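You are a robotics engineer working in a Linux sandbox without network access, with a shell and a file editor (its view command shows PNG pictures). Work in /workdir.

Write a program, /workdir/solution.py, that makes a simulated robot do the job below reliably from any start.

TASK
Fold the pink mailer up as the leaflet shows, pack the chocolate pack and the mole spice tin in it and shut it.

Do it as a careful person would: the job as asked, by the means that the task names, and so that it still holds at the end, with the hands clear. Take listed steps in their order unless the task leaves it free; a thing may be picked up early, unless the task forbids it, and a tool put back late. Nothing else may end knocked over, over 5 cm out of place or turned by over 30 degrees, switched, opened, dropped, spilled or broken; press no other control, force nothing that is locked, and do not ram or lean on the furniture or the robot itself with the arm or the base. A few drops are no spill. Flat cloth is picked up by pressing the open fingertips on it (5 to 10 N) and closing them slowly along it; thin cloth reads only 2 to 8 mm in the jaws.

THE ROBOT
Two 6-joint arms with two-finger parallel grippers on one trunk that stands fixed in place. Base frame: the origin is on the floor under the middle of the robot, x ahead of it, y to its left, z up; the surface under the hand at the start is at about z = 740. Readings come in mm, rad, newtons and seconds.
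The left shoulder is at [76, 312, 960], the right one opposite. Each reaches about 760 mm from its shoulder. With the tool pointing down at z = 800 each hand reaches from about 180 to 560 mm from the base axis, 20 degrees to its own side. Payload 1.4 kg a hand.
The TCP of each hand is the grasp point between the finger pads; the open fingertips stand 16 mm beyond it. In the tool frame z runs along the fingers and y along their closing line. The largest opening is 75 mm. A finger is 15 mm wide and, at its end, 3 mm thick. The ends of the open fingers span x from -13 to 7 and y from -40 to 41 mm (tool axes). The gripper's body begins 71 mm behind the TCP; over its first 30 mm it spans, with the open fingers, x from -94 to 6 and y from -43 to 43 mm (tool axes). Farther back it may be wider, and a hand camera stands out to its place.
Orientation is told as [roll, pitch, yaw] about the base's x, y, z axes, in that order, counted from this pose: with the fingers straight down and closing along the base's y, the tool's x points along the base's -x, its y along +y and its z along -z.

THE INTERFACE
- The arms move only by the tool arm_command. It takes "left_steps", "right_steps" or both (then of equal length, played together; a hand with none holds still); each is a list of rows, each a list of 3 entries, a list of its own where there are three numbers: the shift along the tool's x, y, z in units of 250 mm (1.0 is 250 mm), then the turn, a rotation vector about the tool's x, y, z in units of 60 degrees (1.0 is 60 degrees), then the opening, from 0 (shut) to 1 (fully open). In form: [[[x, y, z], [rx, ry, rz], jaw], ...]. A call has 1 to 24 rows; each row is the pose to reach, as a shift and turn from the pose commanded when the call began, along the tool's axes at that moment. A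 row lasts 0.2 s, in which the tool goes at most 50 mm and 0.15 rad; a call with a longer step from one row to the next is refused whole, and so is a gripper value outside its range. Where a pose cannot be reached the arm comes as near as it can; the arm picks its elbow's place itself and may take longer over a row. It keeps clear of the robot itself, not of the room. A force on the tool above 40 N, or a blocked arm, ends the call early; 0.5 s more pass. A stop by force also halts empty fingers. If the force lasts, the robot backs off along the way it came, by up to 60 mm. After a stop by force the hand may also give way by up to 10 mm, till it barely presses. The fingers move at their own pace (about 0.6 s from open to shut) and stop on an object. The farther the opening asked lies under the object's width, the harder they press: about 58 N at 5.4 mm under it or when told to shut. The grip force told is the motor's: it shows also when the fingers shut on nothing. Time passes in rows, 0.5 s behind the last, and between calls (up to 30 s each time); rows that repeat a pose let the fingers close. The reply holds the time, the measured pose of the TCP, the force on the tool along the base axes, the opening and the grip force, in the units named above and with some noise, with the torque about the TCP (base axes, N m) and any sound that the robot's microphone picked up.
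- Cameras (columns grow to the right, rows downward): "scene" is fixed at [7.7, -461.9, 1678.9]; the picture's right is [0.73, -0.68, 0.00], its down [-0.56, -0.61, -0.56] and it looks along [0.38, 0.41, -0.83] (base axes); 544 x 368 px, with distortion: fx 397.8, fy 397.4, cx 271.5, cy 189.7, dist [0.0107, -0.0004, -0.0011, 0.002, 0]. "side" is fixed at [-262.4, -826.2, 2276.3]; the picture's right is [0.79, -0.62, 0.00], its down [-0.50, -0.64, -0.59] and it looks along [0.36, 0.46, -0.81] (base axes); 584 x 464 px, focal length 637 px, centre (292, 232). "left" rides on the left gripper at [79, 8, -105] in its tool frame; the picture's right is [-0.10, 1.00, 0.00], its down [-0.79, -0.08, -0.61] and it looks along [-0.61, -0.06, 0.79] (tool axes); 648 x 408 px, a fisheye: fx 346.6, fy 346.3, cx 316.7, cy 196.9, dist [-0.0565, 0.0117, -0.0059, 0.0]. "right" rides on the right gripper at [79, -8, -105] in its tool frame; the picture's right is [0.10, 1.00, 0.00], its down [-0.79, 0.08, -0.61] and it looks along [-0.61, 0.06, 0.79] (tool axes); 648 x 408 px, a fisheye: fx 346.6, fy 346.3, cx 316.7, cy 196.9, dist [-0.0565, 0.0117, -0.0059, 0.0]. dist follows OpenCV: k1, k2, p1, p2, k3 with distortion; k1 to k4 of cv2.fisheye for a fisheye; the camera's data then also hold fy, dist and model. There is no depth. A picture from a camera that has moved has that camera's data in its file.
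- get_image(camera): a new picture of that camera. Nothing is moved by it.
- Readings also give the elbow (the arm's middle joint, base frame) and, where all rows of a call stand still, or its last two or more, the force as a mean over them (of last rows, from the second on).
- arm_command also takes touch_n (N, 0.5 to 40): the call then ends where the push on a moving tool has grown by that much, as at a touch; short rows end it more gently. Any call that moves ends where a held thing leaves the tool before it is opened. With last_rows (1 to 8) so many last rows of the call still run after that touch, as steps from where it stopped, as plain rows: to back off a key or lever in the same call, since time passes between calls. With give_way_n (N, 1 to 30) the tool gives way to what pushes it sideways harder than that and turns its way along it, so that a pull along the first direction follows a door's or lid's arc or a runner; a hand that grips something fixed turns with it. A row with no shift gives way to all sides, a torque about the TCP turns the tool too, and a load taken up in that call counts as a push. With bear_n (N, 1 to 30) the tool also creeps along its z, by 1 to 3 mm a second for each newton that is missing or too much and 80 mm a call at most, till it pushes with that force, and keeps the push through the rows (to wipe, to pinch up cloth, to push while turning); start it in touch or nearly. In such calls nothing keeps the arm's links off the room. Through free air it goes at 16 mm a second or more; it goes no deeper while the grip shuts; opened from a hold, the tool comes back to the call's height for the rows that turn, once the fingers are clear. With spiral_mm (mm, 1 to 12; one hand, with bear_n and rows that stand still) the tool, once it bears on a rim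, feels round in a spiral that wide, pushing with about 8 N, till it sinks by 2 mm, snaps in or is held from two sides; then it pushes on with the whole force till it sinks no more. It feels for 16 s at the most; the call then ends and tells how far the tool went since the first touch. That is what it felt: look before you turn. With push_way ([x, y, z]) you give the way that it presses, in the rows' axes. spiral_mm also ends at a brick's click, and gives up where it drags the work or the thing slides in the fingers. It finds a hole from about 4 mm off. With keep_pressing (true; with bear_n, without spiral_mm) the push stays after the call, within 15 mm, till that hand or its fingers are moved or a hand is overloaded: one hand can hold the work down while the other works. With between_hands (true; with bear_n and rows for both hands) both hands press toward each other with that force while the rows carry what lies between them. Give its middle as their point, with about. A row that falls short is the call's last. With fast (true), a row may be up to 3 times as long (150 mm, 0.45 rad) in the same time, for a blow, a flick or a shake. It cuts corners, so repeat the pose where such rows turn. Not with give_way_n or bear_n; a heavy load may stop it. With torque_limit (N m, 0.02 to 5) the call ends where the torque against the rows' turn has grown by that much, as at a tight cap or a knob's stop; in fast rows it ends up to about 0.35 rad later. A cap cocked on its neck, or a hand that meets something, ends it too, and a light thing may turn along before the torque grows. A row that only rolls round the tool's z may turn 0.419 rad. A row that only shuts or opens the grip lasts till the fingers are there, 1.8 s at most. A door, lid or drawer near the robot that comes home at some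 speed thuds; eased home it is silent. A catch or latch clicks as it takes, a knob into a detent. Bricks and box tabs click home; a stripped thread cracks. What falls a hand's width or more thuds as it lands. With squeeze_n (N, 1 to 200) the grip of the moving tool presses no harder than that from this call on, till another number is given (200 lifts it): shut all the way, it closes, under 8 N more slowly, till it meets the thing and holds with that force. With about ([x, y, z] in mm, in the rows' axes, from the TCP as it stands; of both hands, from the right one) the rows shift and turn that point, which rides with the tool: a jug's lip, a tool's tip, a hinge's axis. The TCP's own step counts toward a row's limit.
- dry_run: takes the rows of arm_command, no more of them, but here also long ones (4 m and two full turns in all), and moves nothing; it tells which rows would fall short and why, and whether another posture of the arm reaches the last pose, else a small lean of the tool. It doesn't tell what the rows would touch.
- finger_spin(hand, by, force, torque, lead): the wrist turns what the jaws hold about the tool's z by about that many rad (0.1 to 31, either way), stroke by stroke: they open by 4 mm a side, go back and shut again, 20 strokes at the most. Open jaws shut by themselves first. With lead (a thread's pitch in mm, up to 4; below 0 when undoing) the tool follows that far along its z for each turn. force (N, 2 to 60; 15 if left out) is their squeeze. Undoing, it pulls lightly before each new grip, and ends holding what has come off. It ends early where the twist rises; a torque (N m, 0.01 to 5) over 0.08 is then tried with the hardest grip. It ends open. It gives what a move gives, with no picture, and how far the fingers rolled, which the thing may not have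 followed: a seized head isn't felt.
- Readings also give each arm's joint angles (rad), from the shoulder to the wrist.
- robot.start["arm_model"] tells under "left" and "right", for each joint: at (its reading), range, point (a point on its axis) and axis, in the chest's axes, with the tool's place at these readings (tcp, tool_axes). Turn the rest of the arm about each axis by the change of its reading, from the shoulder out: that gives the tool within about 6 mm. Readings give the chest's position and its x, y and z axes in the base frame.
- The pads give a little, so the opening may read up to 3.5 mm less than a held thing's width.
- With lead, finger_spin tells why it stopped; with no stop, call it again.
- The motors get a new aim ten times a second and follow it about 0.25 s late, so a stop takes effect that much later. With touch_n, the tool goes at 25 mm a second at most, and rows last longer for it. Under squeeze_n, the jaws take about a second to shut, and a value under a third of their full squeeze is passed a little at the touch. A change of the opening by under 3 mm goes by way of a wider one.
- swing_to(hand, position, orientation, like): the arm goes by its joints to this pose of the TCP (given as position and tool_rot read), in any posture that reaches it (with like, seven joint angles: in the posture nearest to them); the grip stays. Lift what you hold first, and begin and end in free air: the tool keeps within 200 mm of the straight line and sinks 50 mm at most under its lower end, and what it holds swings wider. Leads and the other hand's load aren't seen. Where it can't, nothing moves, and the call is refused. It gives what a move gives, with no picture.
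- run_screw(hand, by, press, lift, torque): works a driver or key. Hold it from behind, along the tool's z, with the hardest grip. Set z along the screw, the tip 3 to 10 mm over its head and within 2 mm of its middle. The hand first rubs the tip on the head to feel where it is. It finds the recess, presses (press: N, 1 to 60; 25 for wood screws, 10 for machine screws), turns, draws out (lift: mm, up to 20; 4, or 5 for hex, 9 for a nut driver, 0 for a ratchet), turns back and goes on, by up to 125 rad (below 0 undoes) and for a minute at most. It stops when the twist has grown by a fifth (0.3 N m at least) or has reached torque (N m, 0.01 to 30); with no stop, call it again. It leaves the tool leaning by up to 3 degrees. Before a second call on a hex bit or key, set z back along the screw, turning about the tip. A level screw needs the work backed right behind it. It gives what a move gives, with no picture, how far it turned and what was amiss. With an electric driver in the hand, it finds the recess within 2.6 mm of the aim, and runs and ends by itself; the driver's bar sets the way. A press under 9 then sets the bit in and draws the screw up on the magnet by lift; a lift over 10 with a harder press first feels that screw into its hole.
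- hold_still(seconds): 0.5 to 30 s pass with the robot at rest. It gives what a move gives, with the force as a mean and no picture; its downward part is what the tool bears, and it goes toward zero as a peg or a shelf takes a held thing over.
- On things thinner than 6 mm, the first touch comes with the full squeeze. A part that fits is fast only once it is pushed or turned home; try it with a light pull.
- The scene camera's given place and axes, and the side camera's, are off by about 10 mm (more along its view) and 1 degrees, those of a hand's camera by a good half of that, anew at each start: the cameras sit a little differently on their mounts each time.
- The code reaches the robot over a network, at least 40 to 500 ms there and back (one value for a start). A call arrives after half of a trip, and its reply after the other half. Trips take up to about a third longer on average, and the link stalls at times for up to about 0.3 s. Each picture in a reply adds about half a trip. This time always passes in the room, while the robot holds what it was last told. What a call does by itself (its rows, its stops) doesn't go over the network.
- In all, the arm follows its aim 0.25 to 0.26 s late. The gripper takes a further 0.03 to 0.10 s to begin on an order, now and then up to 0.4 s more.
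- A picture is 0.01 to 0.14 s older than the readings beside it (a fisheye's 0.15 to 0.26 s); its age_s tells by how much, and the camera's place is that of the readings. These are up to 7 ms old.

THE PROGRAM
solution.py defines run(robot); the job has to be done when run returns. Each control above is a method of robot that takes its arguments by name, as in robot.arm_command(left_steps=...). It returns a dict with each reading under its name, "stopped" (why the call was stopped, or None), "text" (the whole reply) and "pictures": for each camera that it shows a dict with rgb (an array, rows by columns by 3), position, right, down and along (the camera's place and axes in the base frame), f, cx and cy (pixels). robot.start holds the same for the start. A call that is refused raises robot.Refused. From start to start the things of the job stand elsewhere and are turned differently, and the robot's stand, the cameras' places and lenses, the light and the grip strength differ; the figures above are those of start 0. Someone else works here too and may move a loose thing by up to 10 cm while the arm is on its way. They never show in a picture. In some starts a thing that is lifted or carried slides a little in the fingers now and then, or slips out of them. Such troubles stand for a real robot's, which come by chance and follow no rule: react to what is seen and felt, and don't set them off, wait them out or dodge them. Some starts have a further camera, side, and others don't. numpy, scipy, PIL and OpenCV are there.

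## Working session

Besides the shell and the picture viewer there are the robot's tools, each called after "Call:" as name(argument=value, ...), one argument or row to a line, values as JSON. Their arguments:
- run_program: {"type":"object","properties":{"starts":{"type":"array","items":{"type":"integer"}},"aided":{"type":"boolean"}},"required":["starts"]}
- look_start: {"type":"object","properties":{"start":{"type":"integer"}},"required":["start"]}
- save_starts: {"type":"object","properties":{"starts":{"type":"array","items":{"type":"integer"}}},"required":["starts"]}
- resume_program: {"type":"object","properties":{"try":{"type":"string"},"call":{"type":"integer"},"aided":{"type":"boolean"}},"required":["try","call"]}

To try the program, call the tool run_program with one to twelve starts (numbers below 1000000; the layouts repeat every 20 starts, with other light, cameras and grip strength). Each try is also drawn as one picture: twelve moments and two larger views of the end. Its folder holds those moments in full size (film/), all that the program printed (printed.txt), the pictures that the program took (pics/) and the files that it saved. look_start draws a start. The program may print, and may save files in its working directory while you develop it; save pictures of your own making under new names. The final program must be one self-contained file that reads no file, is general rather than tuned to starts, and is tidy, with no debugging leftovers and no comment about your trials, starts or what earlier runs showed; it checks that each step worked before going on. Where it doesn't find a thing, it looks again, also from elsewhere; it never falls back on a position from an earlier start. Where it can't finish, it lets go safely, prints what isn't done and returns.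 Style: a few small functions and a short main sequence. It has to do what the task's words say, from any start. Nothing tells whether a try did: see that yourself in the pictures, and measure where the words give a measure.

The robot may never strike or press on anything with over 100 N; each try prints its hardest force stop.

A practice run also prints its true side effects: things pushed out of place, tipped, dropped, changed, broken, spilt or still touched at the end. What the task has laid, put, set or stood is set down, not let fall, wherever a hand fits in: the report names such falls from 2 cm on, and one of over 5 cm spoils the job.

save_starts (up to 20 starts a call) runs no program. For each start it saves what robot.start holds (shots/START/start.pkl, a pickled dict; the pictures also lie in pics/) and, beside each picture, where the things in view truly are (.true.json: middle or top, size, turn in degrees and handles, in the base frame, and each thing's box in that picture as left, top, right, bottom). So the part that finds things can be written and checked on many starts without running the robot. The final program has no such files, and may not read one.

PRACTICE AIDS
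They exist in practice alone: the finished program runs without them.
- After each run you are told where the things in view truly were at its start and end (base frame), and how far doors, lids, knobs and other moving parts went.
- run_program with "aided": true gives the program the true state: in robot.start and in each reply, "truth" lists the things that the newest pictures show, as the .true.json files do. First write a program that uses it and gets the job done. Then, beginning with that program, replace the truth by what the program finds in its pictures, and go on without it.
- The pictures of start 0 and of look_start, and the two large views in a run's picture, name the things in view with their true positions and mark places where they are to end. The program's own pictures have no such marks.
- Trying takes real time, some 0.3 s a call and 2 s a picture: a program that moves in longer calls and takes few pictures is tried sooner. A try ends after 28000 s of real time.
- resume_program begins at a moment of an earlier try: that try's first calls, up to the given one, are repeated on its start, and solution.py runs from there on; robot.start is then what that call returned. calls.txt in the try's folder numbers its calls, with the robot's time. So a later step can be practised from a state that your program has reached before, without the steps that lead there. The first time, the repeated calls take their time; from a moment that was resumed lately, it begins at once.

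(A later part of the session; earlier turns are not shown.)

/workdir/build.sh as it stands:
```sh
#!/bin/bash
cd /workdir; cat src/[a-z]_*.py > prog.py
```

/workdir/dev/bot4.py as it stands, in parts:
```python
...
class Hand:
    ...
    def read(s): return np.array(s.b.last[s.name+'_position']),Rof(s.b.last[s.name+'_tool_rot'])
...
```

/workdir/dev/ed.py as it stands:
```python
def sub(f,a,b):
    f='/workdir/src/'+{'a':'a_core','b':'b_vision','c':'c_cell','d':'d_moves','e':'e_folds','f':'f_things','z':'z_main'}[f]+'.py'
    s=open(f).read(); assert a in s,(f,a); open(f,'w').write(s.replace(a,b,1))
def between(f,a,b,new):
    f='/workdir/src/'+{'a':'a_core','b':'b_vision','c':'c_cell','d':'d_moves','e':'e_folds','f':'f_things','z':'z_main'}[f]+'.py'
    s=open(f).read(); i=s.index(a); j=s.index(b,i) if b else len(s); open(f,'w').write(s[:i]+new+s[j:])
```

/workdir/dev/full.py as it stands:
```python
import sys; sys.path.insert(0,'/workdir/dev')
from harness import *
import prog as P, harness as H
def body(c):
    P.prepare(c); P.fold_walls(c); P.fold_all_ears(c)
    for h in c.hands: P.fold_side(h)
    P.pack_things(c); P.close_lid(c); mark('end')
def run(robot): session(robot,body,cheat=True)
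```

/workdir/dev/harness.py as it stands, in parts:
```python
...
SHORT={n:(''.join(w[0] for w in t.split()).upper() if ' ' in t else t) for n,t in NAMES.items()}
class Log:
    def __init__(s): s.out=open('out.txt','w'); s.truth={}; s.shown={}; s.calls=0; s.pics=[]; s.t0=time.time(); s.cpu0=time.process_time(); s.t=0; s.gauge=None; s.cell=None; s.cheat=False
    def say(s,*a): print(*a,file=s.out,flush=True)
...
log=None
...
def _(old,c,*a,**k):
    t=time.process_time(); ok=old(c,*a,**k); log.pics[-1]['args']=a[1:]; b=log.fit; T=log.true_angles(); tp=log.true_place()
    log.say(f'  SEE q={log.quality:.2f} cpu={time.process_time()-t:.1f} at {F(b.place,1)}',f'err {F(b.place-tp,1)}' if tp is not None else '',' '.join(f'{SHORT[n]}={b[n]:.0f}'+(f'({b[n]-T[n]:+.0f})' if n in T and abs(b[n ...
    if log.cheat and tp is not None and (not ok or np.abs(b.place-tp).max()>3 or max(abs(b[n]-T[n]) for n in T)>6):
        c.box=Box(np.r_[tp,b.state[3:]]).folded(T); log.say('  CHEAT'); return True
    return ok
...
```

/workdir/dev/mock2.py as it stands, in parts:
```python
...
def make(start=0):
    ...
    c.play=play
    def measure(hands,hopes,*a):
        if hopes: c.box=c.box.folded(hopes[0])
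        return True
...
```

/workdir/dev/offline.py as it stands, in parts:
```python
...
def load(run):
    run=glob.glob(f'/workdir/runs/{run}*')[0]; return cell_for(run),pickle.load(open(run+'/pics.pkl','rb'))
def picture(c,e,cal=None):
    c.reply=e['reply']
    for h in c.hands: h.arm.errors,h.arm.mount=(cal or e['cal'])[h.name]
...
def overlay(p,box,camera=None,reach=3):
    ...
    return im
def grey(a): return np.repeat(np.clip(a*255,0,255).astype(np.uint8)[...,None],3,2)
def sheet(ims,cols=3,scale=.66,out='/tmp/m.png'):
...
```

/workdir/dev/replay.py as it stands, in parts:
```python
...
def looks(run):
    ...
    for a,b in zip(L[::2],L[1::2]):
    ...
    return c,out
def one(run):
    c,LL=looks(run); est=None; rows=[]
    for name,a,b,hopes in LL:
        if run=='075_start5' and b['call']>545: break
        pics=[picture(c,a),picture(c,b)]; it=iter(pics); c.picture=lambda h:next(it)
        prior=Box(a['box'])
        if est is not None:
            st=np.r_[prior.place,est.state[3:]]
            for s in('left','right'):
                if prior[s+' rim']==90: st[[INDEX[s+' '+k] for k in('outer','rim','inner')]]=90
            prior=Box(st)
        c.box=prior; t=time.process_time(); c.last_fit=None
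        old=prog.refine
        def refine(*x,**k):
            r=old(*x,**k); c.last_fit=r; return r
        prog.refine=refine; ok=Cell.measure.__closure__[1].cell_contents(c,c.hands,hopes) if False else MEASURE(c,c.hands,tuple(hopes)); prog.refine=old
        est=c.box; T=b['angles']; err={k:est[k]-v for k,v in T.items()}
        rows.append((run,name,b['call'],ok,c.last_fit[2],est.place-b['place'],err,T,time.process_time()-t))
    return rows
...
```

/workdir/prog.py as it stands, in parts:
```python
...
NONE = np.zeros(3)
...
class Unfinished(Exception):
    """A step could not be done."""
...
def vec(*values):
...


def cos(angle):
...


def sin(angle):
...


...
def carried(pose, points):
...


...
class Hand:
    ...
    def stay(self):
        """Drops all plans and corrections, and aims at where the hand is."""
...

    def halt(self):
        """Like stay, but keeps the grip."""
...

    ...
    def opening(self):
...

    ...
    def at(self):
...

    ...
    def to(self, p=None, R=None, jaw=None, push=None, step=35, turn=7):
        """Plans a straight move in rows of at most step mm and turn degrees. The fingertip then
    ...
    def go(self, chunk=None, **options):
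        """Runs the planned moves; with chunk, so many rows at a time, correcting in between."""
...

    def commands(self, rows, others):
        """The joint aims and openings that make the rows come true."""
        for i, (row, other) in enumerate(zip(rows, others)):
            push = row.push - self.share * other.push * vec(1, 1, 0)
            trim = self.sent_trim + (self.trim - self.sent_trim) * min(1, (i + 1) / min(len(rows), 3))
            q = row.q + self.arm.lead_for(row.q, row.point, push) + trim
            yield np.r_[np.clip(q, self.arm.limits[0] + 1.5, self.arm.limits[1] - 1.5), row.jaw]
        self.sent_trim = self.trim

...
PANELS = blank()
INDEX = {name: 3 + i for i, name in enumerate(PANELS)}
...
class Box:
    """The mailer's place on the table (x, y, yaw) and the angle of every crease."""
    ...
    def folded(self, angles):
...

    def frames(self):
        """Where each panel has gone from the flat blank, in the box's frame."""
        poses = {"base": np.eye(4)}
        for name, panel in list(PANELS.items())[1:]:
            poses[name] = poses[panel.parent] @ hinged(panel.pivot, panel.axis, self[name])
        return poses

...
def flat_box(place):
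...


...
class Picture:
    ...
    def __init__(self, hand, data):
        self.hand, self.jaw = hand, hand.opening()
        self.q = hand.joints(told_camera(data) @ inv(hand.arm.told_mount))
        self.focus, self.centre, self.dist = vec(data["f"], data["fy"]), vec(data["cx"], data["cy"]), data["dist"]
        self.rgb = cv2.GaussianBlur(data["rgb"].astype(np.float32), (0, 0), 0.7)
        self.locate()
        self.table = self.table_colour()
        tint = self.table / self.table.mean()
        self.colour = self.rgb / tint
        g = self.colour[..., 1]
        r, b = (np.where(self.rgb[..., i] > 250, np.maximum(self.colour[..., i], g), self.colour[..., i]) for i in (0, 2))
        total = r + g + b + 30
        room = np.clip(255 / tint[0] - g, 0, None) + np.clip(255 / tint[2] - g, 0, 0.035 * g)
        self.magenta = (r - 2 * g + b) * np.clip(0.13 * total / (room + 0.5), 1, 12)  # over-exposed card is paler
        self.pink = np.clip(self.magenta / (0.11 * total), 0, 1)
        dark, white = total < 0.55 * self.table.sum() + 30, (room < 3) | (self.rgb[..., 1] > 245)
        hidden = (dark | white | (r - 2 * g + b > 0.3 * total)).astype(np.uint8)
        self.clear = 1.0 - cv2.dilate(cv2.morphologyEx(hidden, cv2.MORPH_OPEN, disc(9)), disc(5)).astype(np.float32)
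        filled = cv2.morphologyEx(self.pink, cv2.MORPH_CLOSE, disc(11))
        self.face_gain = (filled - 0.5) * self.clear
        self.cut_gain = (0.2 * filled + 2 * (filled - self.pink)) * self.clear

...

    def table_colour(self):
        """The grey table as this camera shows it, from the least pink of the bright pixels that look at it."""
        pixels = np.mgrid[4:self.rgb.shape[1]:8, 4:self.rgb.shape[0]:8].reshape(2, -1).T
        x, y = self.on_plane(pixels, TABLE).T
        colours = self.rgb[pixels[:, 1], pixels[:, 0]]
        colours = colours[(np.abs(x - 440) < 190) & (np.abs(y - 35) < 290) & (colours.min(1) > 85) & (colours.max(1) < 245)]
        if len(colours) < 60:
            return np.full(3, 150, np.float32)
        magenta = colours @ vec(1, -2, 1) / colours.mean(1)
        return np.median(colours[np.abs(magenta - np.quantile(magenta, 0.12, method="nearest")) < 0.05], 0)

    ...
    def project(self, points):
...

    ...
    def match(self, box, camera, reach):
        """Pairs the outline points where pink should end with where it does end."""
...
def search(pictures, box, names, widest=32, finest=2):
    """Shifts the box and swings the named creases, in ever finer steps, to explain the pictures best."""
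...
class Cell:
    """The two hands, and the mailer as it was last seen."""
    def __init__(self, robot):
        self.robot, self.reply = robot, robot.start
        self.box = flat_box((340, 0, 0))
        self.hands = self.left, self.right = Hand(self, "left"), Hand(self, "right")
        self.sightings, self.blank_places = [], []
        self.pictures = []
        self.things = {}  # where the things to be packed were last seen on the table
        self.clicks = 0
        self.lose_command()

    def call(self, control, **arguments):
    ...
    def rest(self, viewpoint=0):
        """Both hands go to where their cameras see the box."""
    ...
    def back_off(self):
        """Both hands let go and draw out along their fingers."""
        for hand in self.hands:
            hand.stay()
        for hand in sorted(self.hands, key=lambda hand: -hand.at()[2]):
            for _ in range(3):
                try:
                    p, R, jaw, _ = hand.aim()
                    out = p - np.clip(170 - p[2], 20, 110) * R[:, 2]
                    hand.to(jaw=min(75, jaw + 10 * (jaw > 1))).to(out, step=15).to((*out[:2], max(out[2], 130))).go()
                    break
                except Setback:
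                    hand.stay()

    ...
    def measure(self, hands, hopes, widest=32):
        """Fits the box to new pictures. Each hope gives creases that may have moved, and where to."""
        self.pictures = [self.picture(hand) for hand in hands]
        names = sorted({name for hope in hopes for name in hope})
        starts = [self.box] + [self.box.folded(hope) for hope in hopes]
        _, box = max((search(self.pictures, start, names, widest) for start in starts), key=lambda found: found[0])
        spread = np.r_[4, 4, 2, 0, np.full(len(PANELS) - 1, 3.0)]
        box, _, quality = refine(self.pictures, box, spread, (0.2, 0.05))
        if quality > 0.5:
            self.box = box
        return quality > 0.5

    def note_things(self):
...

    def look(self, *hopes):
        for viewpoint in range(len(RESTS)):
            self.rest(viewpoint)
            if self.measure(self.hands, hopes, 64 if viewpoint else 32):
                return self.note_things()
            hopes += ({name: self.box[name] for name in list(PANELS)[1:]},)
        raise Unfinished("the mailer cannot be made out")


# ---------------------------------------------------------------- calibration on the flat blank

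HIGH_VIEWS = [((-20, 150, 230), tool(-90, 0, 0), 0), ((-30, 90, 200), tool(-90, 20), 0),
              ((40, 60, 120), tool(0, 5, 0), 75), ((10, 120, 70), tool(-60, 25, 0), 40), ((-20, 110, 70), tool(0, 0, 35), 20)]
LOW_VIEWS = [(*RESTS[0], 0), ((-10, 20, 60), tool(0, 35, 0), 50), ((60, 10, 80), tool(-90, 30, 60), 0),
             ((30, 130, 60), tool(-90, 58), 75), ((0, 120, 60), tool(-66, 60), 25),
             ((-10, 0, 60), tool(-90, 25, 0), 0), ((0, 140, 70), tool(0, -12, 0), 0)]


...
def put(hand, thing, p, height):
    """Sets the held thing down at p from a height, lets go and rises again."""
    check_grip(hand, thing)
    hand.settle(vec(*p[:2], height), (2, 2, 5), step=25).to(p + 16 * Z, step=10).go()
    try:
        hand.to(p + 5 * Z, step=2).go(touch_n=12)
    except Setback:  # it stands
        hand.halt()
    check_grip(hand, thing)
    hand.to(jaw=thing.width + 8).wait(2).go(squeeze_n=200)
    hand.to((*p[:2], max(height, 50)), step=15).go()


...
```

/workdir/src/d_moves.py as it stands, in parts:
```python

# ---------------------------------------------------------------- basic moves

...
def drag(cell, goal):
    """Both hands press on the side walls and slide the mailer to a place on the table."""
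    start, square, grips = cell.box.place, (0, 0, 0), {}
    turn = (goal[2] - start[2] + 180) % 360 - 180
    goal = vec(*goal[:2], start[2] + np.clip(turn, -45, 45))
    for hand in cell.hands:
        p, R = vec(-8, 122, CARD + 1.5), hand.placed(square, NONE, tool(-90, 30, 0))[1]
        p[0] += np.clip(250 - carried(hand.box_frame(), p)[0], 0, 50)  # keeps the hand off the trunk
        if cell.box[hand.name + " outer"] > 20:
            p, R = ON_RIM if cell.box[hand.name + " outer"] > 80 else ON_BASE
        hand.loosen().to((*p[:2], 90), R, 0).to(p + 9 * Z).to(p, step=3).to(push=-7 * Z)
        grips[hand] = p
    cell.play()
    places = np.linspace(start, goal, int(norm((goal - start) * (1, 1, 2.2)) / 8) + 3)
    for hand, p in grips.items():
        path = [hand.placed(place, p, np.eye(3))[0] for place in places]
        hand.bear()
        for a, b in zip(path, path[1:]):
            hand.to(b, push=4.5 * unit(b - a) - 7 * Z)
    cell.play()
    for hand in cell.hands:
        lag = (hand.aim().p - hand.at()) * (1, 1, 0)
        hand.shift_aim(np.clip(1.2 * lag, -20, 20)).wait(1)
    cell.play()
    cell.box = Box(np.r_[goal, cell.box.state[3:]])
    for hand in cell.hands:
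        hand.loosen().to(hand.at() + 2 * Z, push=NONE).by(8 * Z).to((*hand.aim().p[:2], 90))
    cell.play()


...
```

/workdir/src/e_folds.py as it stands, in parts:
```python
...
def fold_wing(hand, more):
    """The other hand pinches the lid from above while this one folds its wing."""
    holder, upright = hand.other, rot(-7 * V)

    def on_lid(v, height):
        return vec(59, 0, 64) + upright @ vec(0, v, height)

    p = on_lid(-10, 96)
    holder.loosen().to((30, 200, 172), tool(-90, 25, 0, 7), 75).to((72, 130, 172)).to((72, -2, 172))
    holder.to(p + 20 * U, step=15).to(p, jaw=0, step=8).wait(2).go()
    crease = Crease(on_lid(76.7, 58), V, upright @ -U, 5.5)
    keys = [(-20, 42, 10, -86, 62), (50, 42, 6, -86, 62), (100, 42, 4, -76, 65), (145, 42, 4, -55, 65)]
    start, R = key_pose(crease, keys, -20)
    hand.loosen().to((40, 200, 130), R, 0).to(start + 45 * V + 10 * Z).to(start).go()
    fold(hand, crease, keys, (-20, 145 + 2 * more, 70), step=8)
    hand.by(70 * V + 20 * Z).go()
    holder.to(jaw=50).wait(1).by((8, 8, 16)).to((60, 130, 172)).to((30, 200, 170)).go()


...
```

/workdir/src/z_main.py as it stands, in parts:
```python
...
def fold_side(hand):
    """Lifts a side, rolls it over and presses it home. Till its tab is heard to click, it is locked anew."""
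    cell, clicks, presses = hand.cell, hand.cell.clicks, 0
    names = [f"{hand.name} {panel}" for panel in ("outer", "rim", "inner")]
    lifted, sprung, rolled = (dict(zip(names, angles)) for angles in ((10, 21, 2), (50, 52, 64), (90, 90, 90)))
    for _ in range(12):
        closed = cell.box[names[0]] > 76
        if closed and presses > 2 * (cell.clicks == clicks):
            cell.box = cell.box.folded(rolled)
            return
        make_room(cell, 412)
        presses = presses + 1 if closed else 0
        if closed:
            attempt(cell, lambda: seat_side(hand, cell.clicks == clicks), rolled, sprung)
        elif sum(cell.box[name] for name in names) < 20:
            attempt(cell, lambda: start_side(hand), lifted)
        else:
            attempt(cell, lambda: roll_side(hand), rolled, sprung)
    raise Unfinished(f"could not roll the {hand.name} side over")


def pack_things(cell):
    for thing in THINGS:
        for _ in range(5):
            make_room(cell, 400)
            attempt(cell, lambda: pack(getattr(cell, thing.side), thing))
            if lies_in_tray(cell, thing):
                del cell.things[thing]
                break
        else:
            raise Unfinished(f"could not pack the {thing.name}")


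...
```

```bash
cd /workdir; cat > /tmp/e.py <<'E'
import sys; sys.path.insert(0,'dev')
from ed import *
sub('b','''        dark, white = total < 0.55 * self.table.sum() + 30, (room < 3) | (self.rgb[..., 1] > 245)
''','''        dark = total < (0.2 + 0.35 * self.own_gripper()) * self.table.sum() + 30
        white = (room < 3) | (self.rgb[..., 1] > 245)
''')
sub('b','''    def table_colour(self):''','''    def own_gripper(self):
        """Marks where the camera may see its own gripper."""
        mask, y = np.zeros(self.rgb.shape[:2], np.uint8), self.jaw / 2
        half = np.array([(7, y + 4, 19), (-22, y + 9, -13), (-62, y + 26, -53), (7, y + 26, -53), (7, 80, -55), (7, 80, -105)])
        corners = carried(inv(self.hand.arm.mount), np.r_[half, half[::-1] * (1, -1, 1)])
        cv2.fillPoly(mask, [np.int32(self.project(corners))], 1)
        return cv2.dilate(mask, np.ones((21, 21)))

    def table_colour(self):''')
sub('c','''        spread = np.r_[4, 4, 2, 0, np.full(len(PANELS) - 1, 3.0)]
''','''        spread = np.r_[4, 4, 2, [3 * (name not in self.locked) for name in PANELS]]
''')
sub('c','''        self.clicks = 0
''','''        self.clicks = 0
        self.locked = {"base"}  # the panels that can swing no more
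''')
sub('z','''            cell.box = cell.box.folded(rolled)
            return''','''            locked = names + [f"{hand.name} {end} ear" for end in ("front", "back")]
            cell.box = cell.box.folded(dict.fromkeys(locked, 90))
            cell.locked.update(locked)
            return''')
s=open('dev/replay.py').read()
s=s.replace("""if prior[s+' rim']==90: st[[INDEX[s+' '+k] for k in('outer','rim','inner')]]=90""","""if prior[s+' rim']==90 and not(run=='075_start5' and s=='left'): N=[s+' '+k for k in('outer','rim','inner','front ear','back ear')]; st[[INDEX[k] for k in N]]=90; c.locked.update(N)""")
open('dev/replay.py','w').write(s)
E
python3 /tmp/e.py; ./build.sh
cat > /tmp/v.py <<'E'
import sys; sys.path.insert(0,'/workdir/dev')
from offline import *
ims=[]
for run,calls in (('075_start6',(436,437,13,15)),('075_start3',(491,19))):
    c,L=load(run)
    for e in L:
        if e['call'] in calls or e['call']-1 in calls[2:]:
            p=picture(c,e); b=flat_box(e['place']).folded(e['angles']); im=overlay(p,b); ims+=[im,grey(p.clear*.6+.3*p.own_gripper())]
sheet(ims[:12],4,.6)
E
python3 /tmp/v.py
```

```text
(no output)
```

View /tmp/m.png

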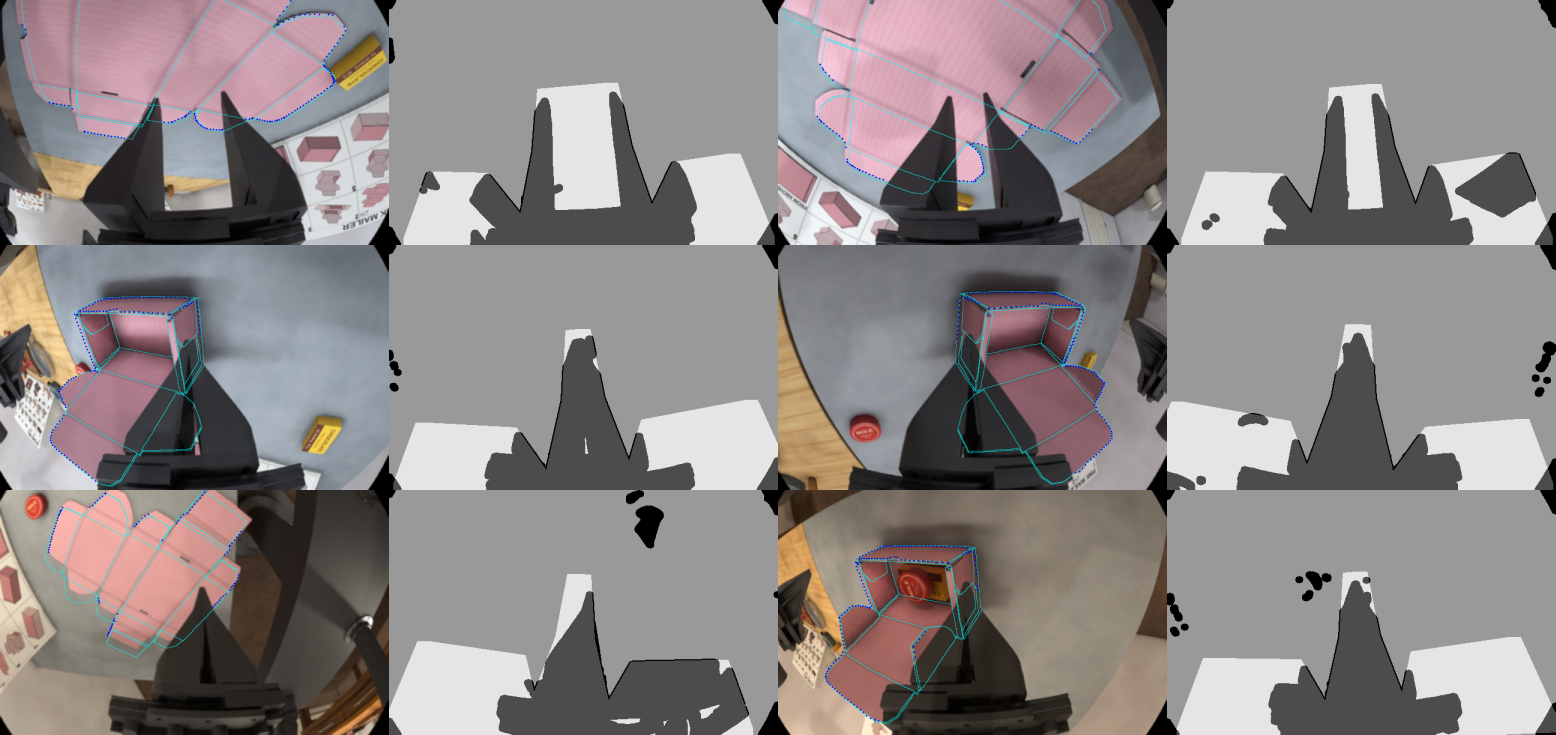

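```bash
cd /workdir; cat > /tmp/e.py <<'E'
import sys; sys.path.insert(0,'dev')
from ed import *
sub('b','''[(7, y + 4, 19), (-22, y + 9, -13), (-62, y + 26, -53), (7, y + 26, -53), (7, 80, -55), (7, 80, -105)]''','''[(7, y + 3, 17), (7, y + 8, -13), (7, y + 25, -53), (7, 65, -55), (7, 65, -105)]''')
sub('b','np.ones((21, 21))','np.ones((31, 31))')
E
python3 /tmp/e.py; ./build.sh; time python3 dev/replay.py 075 | grep -v "start5.*LOW=[45]"
```

```text
flat  n=38 q 0.74/0.78 mean [-0.3 -0.1 -0.1] sd [0.7 0.6 0.3] max [1.7 1.5 0.8] FW-1.0~0.6 BW+0.5~0.3 lid-0.0~0.7 LLW-0.8~1.1 RLW-0.9~0.9
back  n=18 q 0.79/0.85 mean [ 0.  -0.5 -0.1] sd [0.5 0.4 0.3] max [1.  1.5 0.8] FW-0.8~0.4 BW-1.5~1.6 lid+1.0~0.6 LLW-1.1~0.8 RLW+0.0~0.4
walls n=28 q 0.81/0.86 mean [ 0.7 -0.3 -0. ] sd [0.5 0.4 0.3] max [1.7 1.1 0.7] FW-0.6~0.2 BW-0.6~0.4 lid+1.5~0.6 LLW-0.4~0.6 RLW+0.9~0.7
half  n=39 q 0.60/0.76 mean [ 0.7 -0.2 -0.2] sd [0.7 0.7 0.4] max [2.5 1.6 1.2] FW-0.5~0.1 BW-1.0~1.1 lid+1.7~0.7 LLW+0.7~0.7 RLW+0.8~1.3
tray  n=33 q 0.62/0.70 mean [ 0.9 -0.6 -0.1] sd [0.5 0.7 0.3] max [1.8 2.  0.8] FW-0.7~0.2 BW-0.3~0.3 lid+1.3~0.3 LLW+0.1~0.5 RLW+0.8~0.4
wings n=27 q 0.49/0.69 mean [ 1.1 -0.4  0. ] sd [1.5 0.7 0.9] max [5.9 1.4 4. ] FW-0.7~0.2 BW+0.2~1.5 lid+0.7~0.9 LLW-0.9~1.6 RLW+0.1~0.7
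shut  n=5 q 0.58/0.65 mean [ 1.5  0.  -0.3] sd [0.3 0.3 0.4] max [2.  0.4 0.7] FW-0.5~0.2 BW+0.6~0.1 lid+4.9~3.0 LLW-0.3~0.2 RLW-0.5~0.5
cpu 1.15
  075_start10 fold the front wall up 188  q=0.87 [ 0.6 -0.8 -0.4] LFE=-5+35
  075_start10 drag 195  q=0.87 [ 1.4 -0.6 -0.3] LFE=-5+35
  075_start10 drag 365  q=0.66 [ 2.1 -1.1 -0. ] ROW=51+33 RWT=56+15 RIW=60+22
  075_start3 fold the front wall up 199  q=0.89 [0.5 0.  0.4] LFE=-5+38
  075_start3 drag 206  q=0.88 [0.8 0.3 0. ] LFE=-5+36
  075_start3 start_side 349  q=0.75 [ 1.1 -0.  -0.3] RWT=21-29 RIW=0+27
  075_start4 fold the front wall up 207  q=0.87 [ 1.1 -0.4 -0.4] LFE=-4+36
  075_start4 drag 214  q=0.87 [ 1.3 -1.   0.2] LFE=-4+35
  075_start4 roll_side 383  q=0.70 [ 1.4 -0.3 -0.2] RWT=55-32 RIW=57+34
  075_start5 fold the right wing 501  q=0.63 [2.1 0.5 0.2] LIW=62+16
  075_start5 drag 508 FAIL q=0.49 [-5.9  1.1  4. ] BW=84+7 LIW=62+16
  075_start5 fold the flap 524  q=0.65 [1.2 0.4 0.3] LIW=62+16
  075_start6 fold the front wall up 207  q=0.89 [ 0.1 -0.7  0.2] LFE=-1+36
  075_start6 drag 214  q=0.88 [ 1.  -0.3 -0.4] LFE=-2+36
  075_start6 start_side 286  q=0.82 [-0.6 -0.5 -0.5] LWT=21-24 LIW=0+25
  075_start6 drag 293  q=0.82 [ 0.6 -0.8 -0.2] LWT=21-23 LIW=0+22
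  075_start6 shut the lid 575  q=0.63 [ 2.  -0.4  0.3] lid=91+10
real	1m56.619s
user	3m47.824s
sys	0m0.300s
```

```bash
cd /workdir; cat > /tmp/p.py <<'E'
import sys; sys.path.insert(0,'/workdir/dev')
from replay import *
import harness
MEASURE=[c.cell_contents for c in Cell.measure.__closure__ if getattr(c.cell_contents,'__name__','')=='measure'][0]
prog.refine=[c.cell_contents for c in prog.refine.__closure__ if getattr(c.cell_contents,'__name__','')=='refine'][0]
def one(run):
    c,LL=looks(run); rng=np.random.default_rng(1); out=[]
    for name,a,b,hopes in LL[1::2]:
        pics=[picture(c,a),picture(c,b)]; prior=Box(a['box']); T=b['angles']; t=rng.uniform(0,360); d=vec(95*cos(t),95*sin(t),rng.uniform(-25,25)); res=[]
        for w in (32,64):
            it=iter(pics); c.picture=lambda h:next(it); c.box=Box(np.r_[prior.place+d,prior.state[3:]])
            ok=MEASURE(c,c.hands,tuple(hopes),w); bad=[f'{SHORT[k]}={v:.0f}{c.box[k]-v:+.0f}' for k,v in T.items() if abs(c.box[k]-v)>12 and k[-3:] not in('rim','ner')]
            res.append(('ok' if np.abs(c.box.place-b['place']).max()<4 and not bad else 'WRONG '+' '.join(bad)+str(c.box.place-b['place'])) if ok else 'fail')
            if ok: break
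        out.append(f'{run} {name} {d} {res}')
    return out
for r in Pool(2).map(one,['075_start4','075_start8']): print('\n'.join(r))
E
time python3 /tmp/p.py
```

```text
075_start4 park [-94.7  -7.   22.5] ['fail', 'fail']
075_start4 drag [58.6 74.8 22.4] ['ok']
075_start4 drag [-36.   87.9  -3.8] ['ok']
075_start4 drag [ 44.6 -83.9  -4.5] ['ok']
075_start4 fold the front wall up [-90.4 -29.1 -23.6] ['WRONG FW=86+62 LFE=-4+16 RFE=-11+23[ 0.2 -0.3 -0.4]']
075_start4 fold the left ears in [  2.1 -95.    1.9] ['ok']
075_start4 start_side [-45.6  83.3  14.4] ['ok']
075_start4 roll_side [-31.2  89.7  -2.3] ['ok']
075_start4 start_side [63.3 70.9 -4.8] ['ok']
075_start4 roll_side [ 27.4  91.  -11.9] ['ok']
075_start4 seat_side [  0.2 -95.  -11. ] ['ok']
075_start4 pack [-94.6   8.8  24. ] ['ok']
075_start4 fold the left wing [ 92.3 -22.7  11.2] ['ok']
075_start4 fold the flap [-91.8 -24.3 -11.2] ['WRONG TF=46-80[ 1.7 -0.1  0.2]']
075_start8 park [-94.7  -7.   22.5] ['fail', 'ok']
075_start8 drag [58.6 74.8 22.4] ['ok']
075_start8 drag [-36.   87.9  -3.8] ['ok']
075_start8 drag [ 44.6 -83.9  -4.5] ['ok']
075_start8 fold the back wall up [-90.4 -29.1 -23.6] ['ok']
075_start8 lift the front wall [  2.1 -95.    1.9] ['ok']
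075_start8 drag [-45.6  83.3  14.4] ['ok']
075_start8 fold the right ears in [-31.2  89.7  -2.3] ['ok']
075_start8 drag [63.3 70.9 -4.8] ['ok']
075_start8 seat_side [ 27.4  91.  -11.9] ['ok']
075_start8 drag [  0.2 -95.  -11. ] ['ok']
075_start8 roll_side [-94.6   8.8  24. ] ['ok']
075_start8 drag [ 92.3 -22.7  11.2] ['ok']
075_start8 pack [-91.8 -24.3 -11.2] ['ok']
075_start8 fold the right wing [50.6 80.4 23.5] ['ok']
075_start8 shut the lid [-94.5  -9.6 -19.2] ['WRONG lid=91+47[ 1.1  0.1 -0.4]']
real	0m28.740s
user	0m55.853s
sys	0m0.123s
```

```bash
cd /workdir; python3 - <<'E'
import re,glob
for f in sorted(glob.glob('/workdir/runs/0[67]*/out.txt')):
    if int(f.split('/')[-2][:3])<66: continue
    last={}; held=0
    for l in open(f):
        if l.startswith('  SEE') or 'CAL' in l: last.pop('box',None)
        for k,v in re.findall(r'(box|choc|tin)=(-?\d+,-?\d+)',l):
            v=[int(x) for x in v.split(',')]
            if k in last and max(abs(v[0]-last[k][0]),abs(v[1]-last[k][1]))>14 and 'drag' not in l and not (k!='box' and re.search(r' g\d|put|fold_wing|shut|back_off|fold_flap',l)): print(f.split('/')[-2],k,last[k],v,l[:60].strip())
            last[k]=v
E
```

```text
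066_start12 box [-42, 223] [-8, 7] 6 calibrate>photograph: r -196.7,470.4,190.1 e 0,0,-0 r1 F -
066_start13 box [-12, -140] [5, 3] 6 calibrate>photograph: r -42.8,139.3,190.4 e -1,0,-0 r1 F -
066_start15 box [-70, -3] [3, 14] 6 calibrate>photograph: r -124.9,247.8,189.8 e -1,0,0 r0 F -
066_start17 box [37, 90] [4, -3] 6 calibrate>photograph: r -155.8,352.9,189.6 e 1,0,0 r1 F -5
066_start2 box [-4, 191] [10, 7] 6 calibrate>photograph: r 160.0,449.3,189.0 e 0,1,1 r1 F -4,
066_start3 box [52, -38] [-4, 10] 6 calibrate>photograph: r 118.3,220.4,190.6 e 1,1,-1 r0 F -4
068_start0 box [-22, 10] [-6, 10] 6 calibrate>photograph: r -3.3,289.5,191.7 e -1,1,-2 r1 F -2
068_start0 choc [591, 195] [597, 268] 33 park>pick: l 259.0,194.8,59.4 e 0,-1,-3 r0 F 0,1,2 j75 ch
068_start0 choc [597, 268] [558, 311] 40 attempt>park: l 235.1,306.5,22.9 e 1,0,3 r1 F 7,1,-2 j48
068_start0 tin [509, -191] [553, -257] 56 attempt>park: r 241.9,259.8,27.7 e 1,1,-2 r1 F -6,1,1 j54
068_start12 box [-42, 223] [-8, 7] 6 calibrate>photograph: r -196.6,470.2,190.3 e 0,1,-0 r1 F -
068_start12 tin [415, -68] [556, -247] 38 attempt>park: r 19.5,537.8,25.2 e 0,1,1 r0 F -6,-1,2 j54
068_start12 box [-1, -1] [34, -16] 251 fold_front_wall>slide_under: l -104.6,70.9,2.5 e 6,-1,-1
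068_start15 box [-70, -3] [3, 14] 6 calibrate>photograph: r -125.9,247.6,190.0 e 0,0,0 r0 F -2
068_start15 choc [471, 317] [404, 326] 35 park>pick: l 339.5,142.1,54.8 e 3,0,1 r1 F 2,-2,-1 j75 ch
068_start15 choc [397, 328] [561, 316] 44 attempt>park: l 422.4,83.7,25.9 e 0,-1,0 r0 F -6,4,1 j48
068_start15 tin [342, -289] [554, -247] 60 attempt>park: r 81.6,369.6,26.5 e -1,1,-0 r0 F -5,-4,0 j5
068_start2 box [-4, 191] [10, 7] 6 calibrate>photograph: r 158.9,448.8,188.4 e 1,2,2 r1 F -3,
068_start2 tin [462, -101] [547, -247] 38 attempt>park: r 372.5,311.8,25.0 e 0,1,1 r1 F -5,3,1 j54
068_start3 box [52, -38] [-4, 10] 6 calibrate>photograph: r 118.9,221.1,190.5 e 0,0,-0 r0 F -3
068_start3 choc [356, 235] [569, 298] 40 attempt>park: l -73.1,377.4,25.9 e 1,0,0 r1 F -5,-4,0 j48
068_start5 box [37, 174] [3, 5] 6 calibrate>photograph: r 229.6,404.4,190.2 e 0,0,-0 r1 F -4
068_start5 tin [555, -166] [545, -261] 38 attempt>park: r 385.1,259.3,24.3 e 1,0,2 r1 F 4,-3,-2 j54
069_start1 box [14, 82] [15, -9] 6 calibrate>photograph: r 6.5,381.0,190.8 e 0,1,-1 r1 F -1,0
069_start1 choc [543, 261] [548, 310] 38 attempt>park: l 178.8,238.3,24.9 e 1,1,1 r1 F -4,0,0 j48
069_start1 tin [488, -270] [536, -258] 54 attempt>park: r 204.0,328.5,27.4 e -1,-2,-1 r1 F -4,1,-0
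069_start1 box [-4, -27] [-19, -40] 340 seat_side>hold_rim: l -18.5,105.9,40.3 e -4,-20,25 r7 F
069_start12 box [-42, 223] [-8, 7] 6 calibrate>photograph: r -196.5,470.0,189.8 e 0,1,0 r1 F -2
069_start12 tin [415, -69] [557, -247] 38 attempt>park: r 20.7,538.3,24.6 e 0,1,1 r1 F -6,-2,-0 j54
069_start12 box [-1, -17] [-28, -33] 338 seat_side>hold_rim: l -26.1,109.5,39.5 e -1,-20,23 r7 F
069_start15 box [-70, -3] [3, 14] 6 calibrate>photograph: r -125.6,247.7,190.4 e 0,0,-0 r1 F -
069_start15 choc [471, 318] [560, 313] 40 attempt>park: l 420.8,80.6,26.8 e 1,0,-1 r1 F -1,2,-0 j48
069_start15 tin [342, -290] [554, -249] 56 attempt>park: r 79.5,370.8,27.1 e -1,0,-1 r0 F -5,-4,2 j5
069_start15 box [-2, -18] [-20, -32] 342 seat_side>hold_rim: l -27.4,111.1,39.2 e 0,-23,23 r7 F 1
069_start2 box [-4, 191] [10, 7] 6 calibrate>photograph: r 159.8,449.4,188.8 e 0,1,1 r1 F -4,
069_start2 tin [462, -102] [418, -131] 33 park>pick: r 225.2,221.4,54.4 e 1,0,2 r1 F 3,-2,-2 j75 ti
069_start2 tin [418, -129] [550, -248] 42 attempt>park: r 374.0,312.0,27.1 e 0,0,-1 r1 F -5,3,1 j54
069_start7 box [-44, 87] [3, -6] 6 calibrate>photograph: r -51.9,378.4,189.5 e 0,1,1 r1 F -4,
069_start7 choc [460, 300] [544, 318] 38 attempt>park: l 292.0,178.3,27.0 e 1,-1,-1 r0 F -6,1,1 j4
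069_start7 box [-2, -20] [-23, -32] 381 seat_side>hold_rim: l -24.0,109.6,39.9 e -3,-20,23 r7 F
069_start9 box [-42, -34] [-10, 3] 6 calibrate>photograph: r -110.4,234.2,190.2 e 0,-1,-0 r1 F
069_start9 choc [520, 227] [550, 329] 38 attempt>park: l 392.9,201.8,25.8 e 0,0,0 r0 F -7,3,1 j48
069_start9 tin [571, -191] [554, -239] 54 attempt>park: r 130.8,301.3,23.4 e 2,2,3 r1 F 6,2,-3 j54
075_start10 box [61, 97] [-4, 4] 6 calibrate>photograph: r -3.0,391.2,189.3 e 0,0,1 r1 F -2,0
075_start3 box [52, -38] [-4, 10] 6 calibrate>photograph: r 118.7,221.1,190.4 e 1,0,-0 r0 F -4
075_start5 box [37, 174] [3, 5] 6 calibrate>photograph: r 230.0,404.8,189.8 e -1,0,0 r0 F -4
075_start5 tin [547, -259] [577, -198] 448 pack>pick: r 131.4,256.4,54.6 e 2,1,1 r0 F 4,0,-0 j75 ti
075_start6 box [-54, 159] [10, 2] 6 calibrate>photograph: r -19.3,447.5,191.5 e 1,0,-1 r0 F -3
075_start8 box [-65, 62] [21, 10] 6 calibrate>photograph: r -80.6,329.7,189.7 e 0,0,0 r0 F -3,
```

```bash
cd /workdir; cat > /tmp/e.py <<'E'
import sys; sys.path.insert(0,'dev')
from ed import *
between('c','    def measure(','        spread = np.r_[4, 4','''    def measure(self, hopes, scatter):
        """Fits the box to new pictures. Each hope gives creases that may have moved, and where to."""
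        def best_from(places):
            starts = [self.box.folded(hope).moved(place) for place in places for hope in ({}, *hopes)]
            return max((search(self.pictures, start, names) for start in starts), key=lambda found: found[0])[1]

        self.pictures = [self.picture(hand) for hand in self.hands]
        names = sorted({name for hope in hopes for name in hope} - self.locked)
        box = best_from(self.box.place + scatter)
        if norm(box.place - self.box.place) > 30:
            box = best_from([box.place])
''')
between('c','    def look(','# ------','''    def look(self, *hopes):
        """Measures the box from one viewpoint after the other, with ever less trust in what is known."""
        scatter = [NONE]
        for viewpoint in (0, 1, 2, 0):
            try:
                self.rest(viewpoint)
            except Setback:
                self.back_off()
                continue
            if self.measure(hopes, scatter):
                return self.note_things()
            hopes += ({name: self.box[name] for name in PANELS},) * (len(scatter) == 1)
            scatter = [NONE, 70 * U, -70 * U, 70 * V, -70 * V]
        raise Unfinished("the mailer cannot be made out")


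''')
sub('b','''    def frames(self):''','''    def moved(self, place):
        return Box(np.r_[place, self.state[3:]])

    def frames(self):''')
sub('d','cell.box = Box(np.r_[goal, cell.box.state[3:]])','cell.box = cell.box.moved(goal)')
sub('c','''        """Both hands let go and draw out along their fingers."""
        for hand in self.hands:
            hand.stay()
''','''        """Both hands set down what they carry, let go and draw out along their fingers."""
        for hand in self.hands:
            hand.halt()
        for hand in self.hands:
            if hand.opening() > hand.last.jaw + 35:
                hand.set_down(vec(*hand.at()[:2], 5))
            hand.stay()
''')
sub('a','''    def commands(self''','''    def set_down(self, p):
        """Sinks toward p till what the hand holds is felt to stand."""
        try:
            self.to(p, step=3).go(touch_n=12)
        except Setback:
            self.halt()

    def commands(self''')
sub('f','''    try:
        hand.to(p + 5 * Z, step=2).go(touch_n=12)
    except Setback:  # it stands
        hand.halt()
''','''    hand.set_down(p + 5 * Z)
''')
sub('e','145 + 2 * more','148 + 2 * more')
between('z','def run(',None,'''def run(robot):
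    cell = Cell(robot)
    to_do = [prepare, fold_walls, fold_all_ears, fold_sides, pack_things, close_lid]
    try:
        while to_do:
            to_do[0](cell)
            to_do.pop(0)
    except (Unfinished, Setback) as why:
        cell.back_off()
        print(f"Stopped: {why}. Not done:", ", ".join(step.__name__.replace("_", " ") for step in to_do))
''')
sub('z','def pack_things(','''def fold_sides(cell):
    for hand in cell.hands:
        fold_side(hand)


def pack_things(''')
s=open('dev/harness.py').read(); s=s.replace("log.pics[-1]['args']=a[1:]","log.pics[-1]['args']=a")
s=s.replace("""    if log.cheat and tp""","""    if not ok: log.say('  NOTSEEN')
    if log.cheat and tp""")
open('dev/harness.py','w').write(s)
s=open('dev/replay.py').read(); s=s.replace("Cell.measure.__closure__[1].cell_contents(c,c.hands,hopes) if False else MEASURE(c,c.hands,tuple(hopes))","MEASURE(c,tuple(hopes),[NONE])"); open('dev/replay.py','w').write(s)
s=open('dev/mock2.py').read(); s=s.replace("def measure(hands,hopes,*a)","def measure(hopes,*a)"); open('dev/mock2.py','w').write(s)
s=open('dev/full.py').read(); s=s.replace("cheat=True","cheat=False"); open('dev/full.py','w').write(s)
E
python3 /tmp/e.py; ./build.sh; cp dev/full.py solution.py; python3 dev/k.py | grep -c Traceback; python3 dev/replay.py 075_start8 | tail -4
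cat > /tmp/sm.py <<'E'
import re,glob,sys
for f in sorted(glob.glob(f'/workdir/runs/{sys.argv[1]}*/out.txt')):
    o=[]; L=open(f).read().split('\n')
    for l in L:
        if l.startswith('MARK'):
            m=re.match(r'MARK (.*) call=(\d+)',l); n=m[1].replace('fold the ','').replace(' wall','').replace('_side','').replace(' the','').replace(' ','_'); o.append('d' if n=='drag' else f'{n}:{m[2]}')
        elif l.startswith('SETBACK'): o.append('<<'+re.sub(r'\(the read.*one|stopped in row \d+|the force on the tool passed its limit at|[\'\[\]]|<lambda>,|, go|, play','',l[8:])[:110]+'>>')
        elif 'EXTRA' in l and 'passed its limit' not in l: o.append('('+l[10:-2].replace('heard: ','').replace('; the commanded pose is now the measured one','')[:70]+')')
        elif 'NOTSEEN' in l: o.append('NOTSEEN')
        elif 'INTRAY' in l and 'False' in l: o.append('NOTIN')
        elif l.startswith(('END','FIN t')): o.append(l[:150].split(' real')[0])
    see=[l for l in L if 'SEE q' in l]
    print('#',f.split('/')[-2],' '.join(o))
E
cp /tmp/sm.py dev/sm.py; python3 dev/sm.py 075_start6
```

```text
0
tray  n=5 q 0.66/0.68 mean [ 0.8 -0.7 -0.1] sd [0.4 0.6 0.4] max [1.4 1.7 0.7] FW-0.8~0.1 BW-0.2~0.2 lid+1.1~0.3 LLW+0.5~0.7 RLW+0.7~0.3
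wings n=3 q 0.66/0.68 mean [ 1.4 -0.9 -0.5] sd [0.2 0.4 0.1] max [1.7 1.4 0.6] FW-0.7~0.1 BW-0.2~0.0 lid+0.7~0.1 LLW-0.4~0.3 RLW-0.7~0.2
shut  n=1 q 0.66/0.66 mean [ 1.2  0.3 -0.4] sd [0. 0. 0.] max [1.2 0.3 0.4] FW-0.6~0.0 BW+0.5~0.0 lid+5.2~0.0 LLW-0.1~0.0 RLW-1.2~0.0
cpu 0.86
# 075_start6 park:32 park:48 d lift_back:106 d back_up:135 d lift_front:163 front_up:187 d left_ears_in:214 right_ears_in:244 start:274 d roll:293 seat:332 (click) start:340 d roll:360 roll:384 << (left hand):  40 N  <lambda>, roll_side, hold, go, play>> d roll:399 (click) seat:421 d pack:437 pack:454 left_wing:472 d left_wing:497 right_wing:516 d flap:541 shut_lid:556 end:575 FIN t=1099
```

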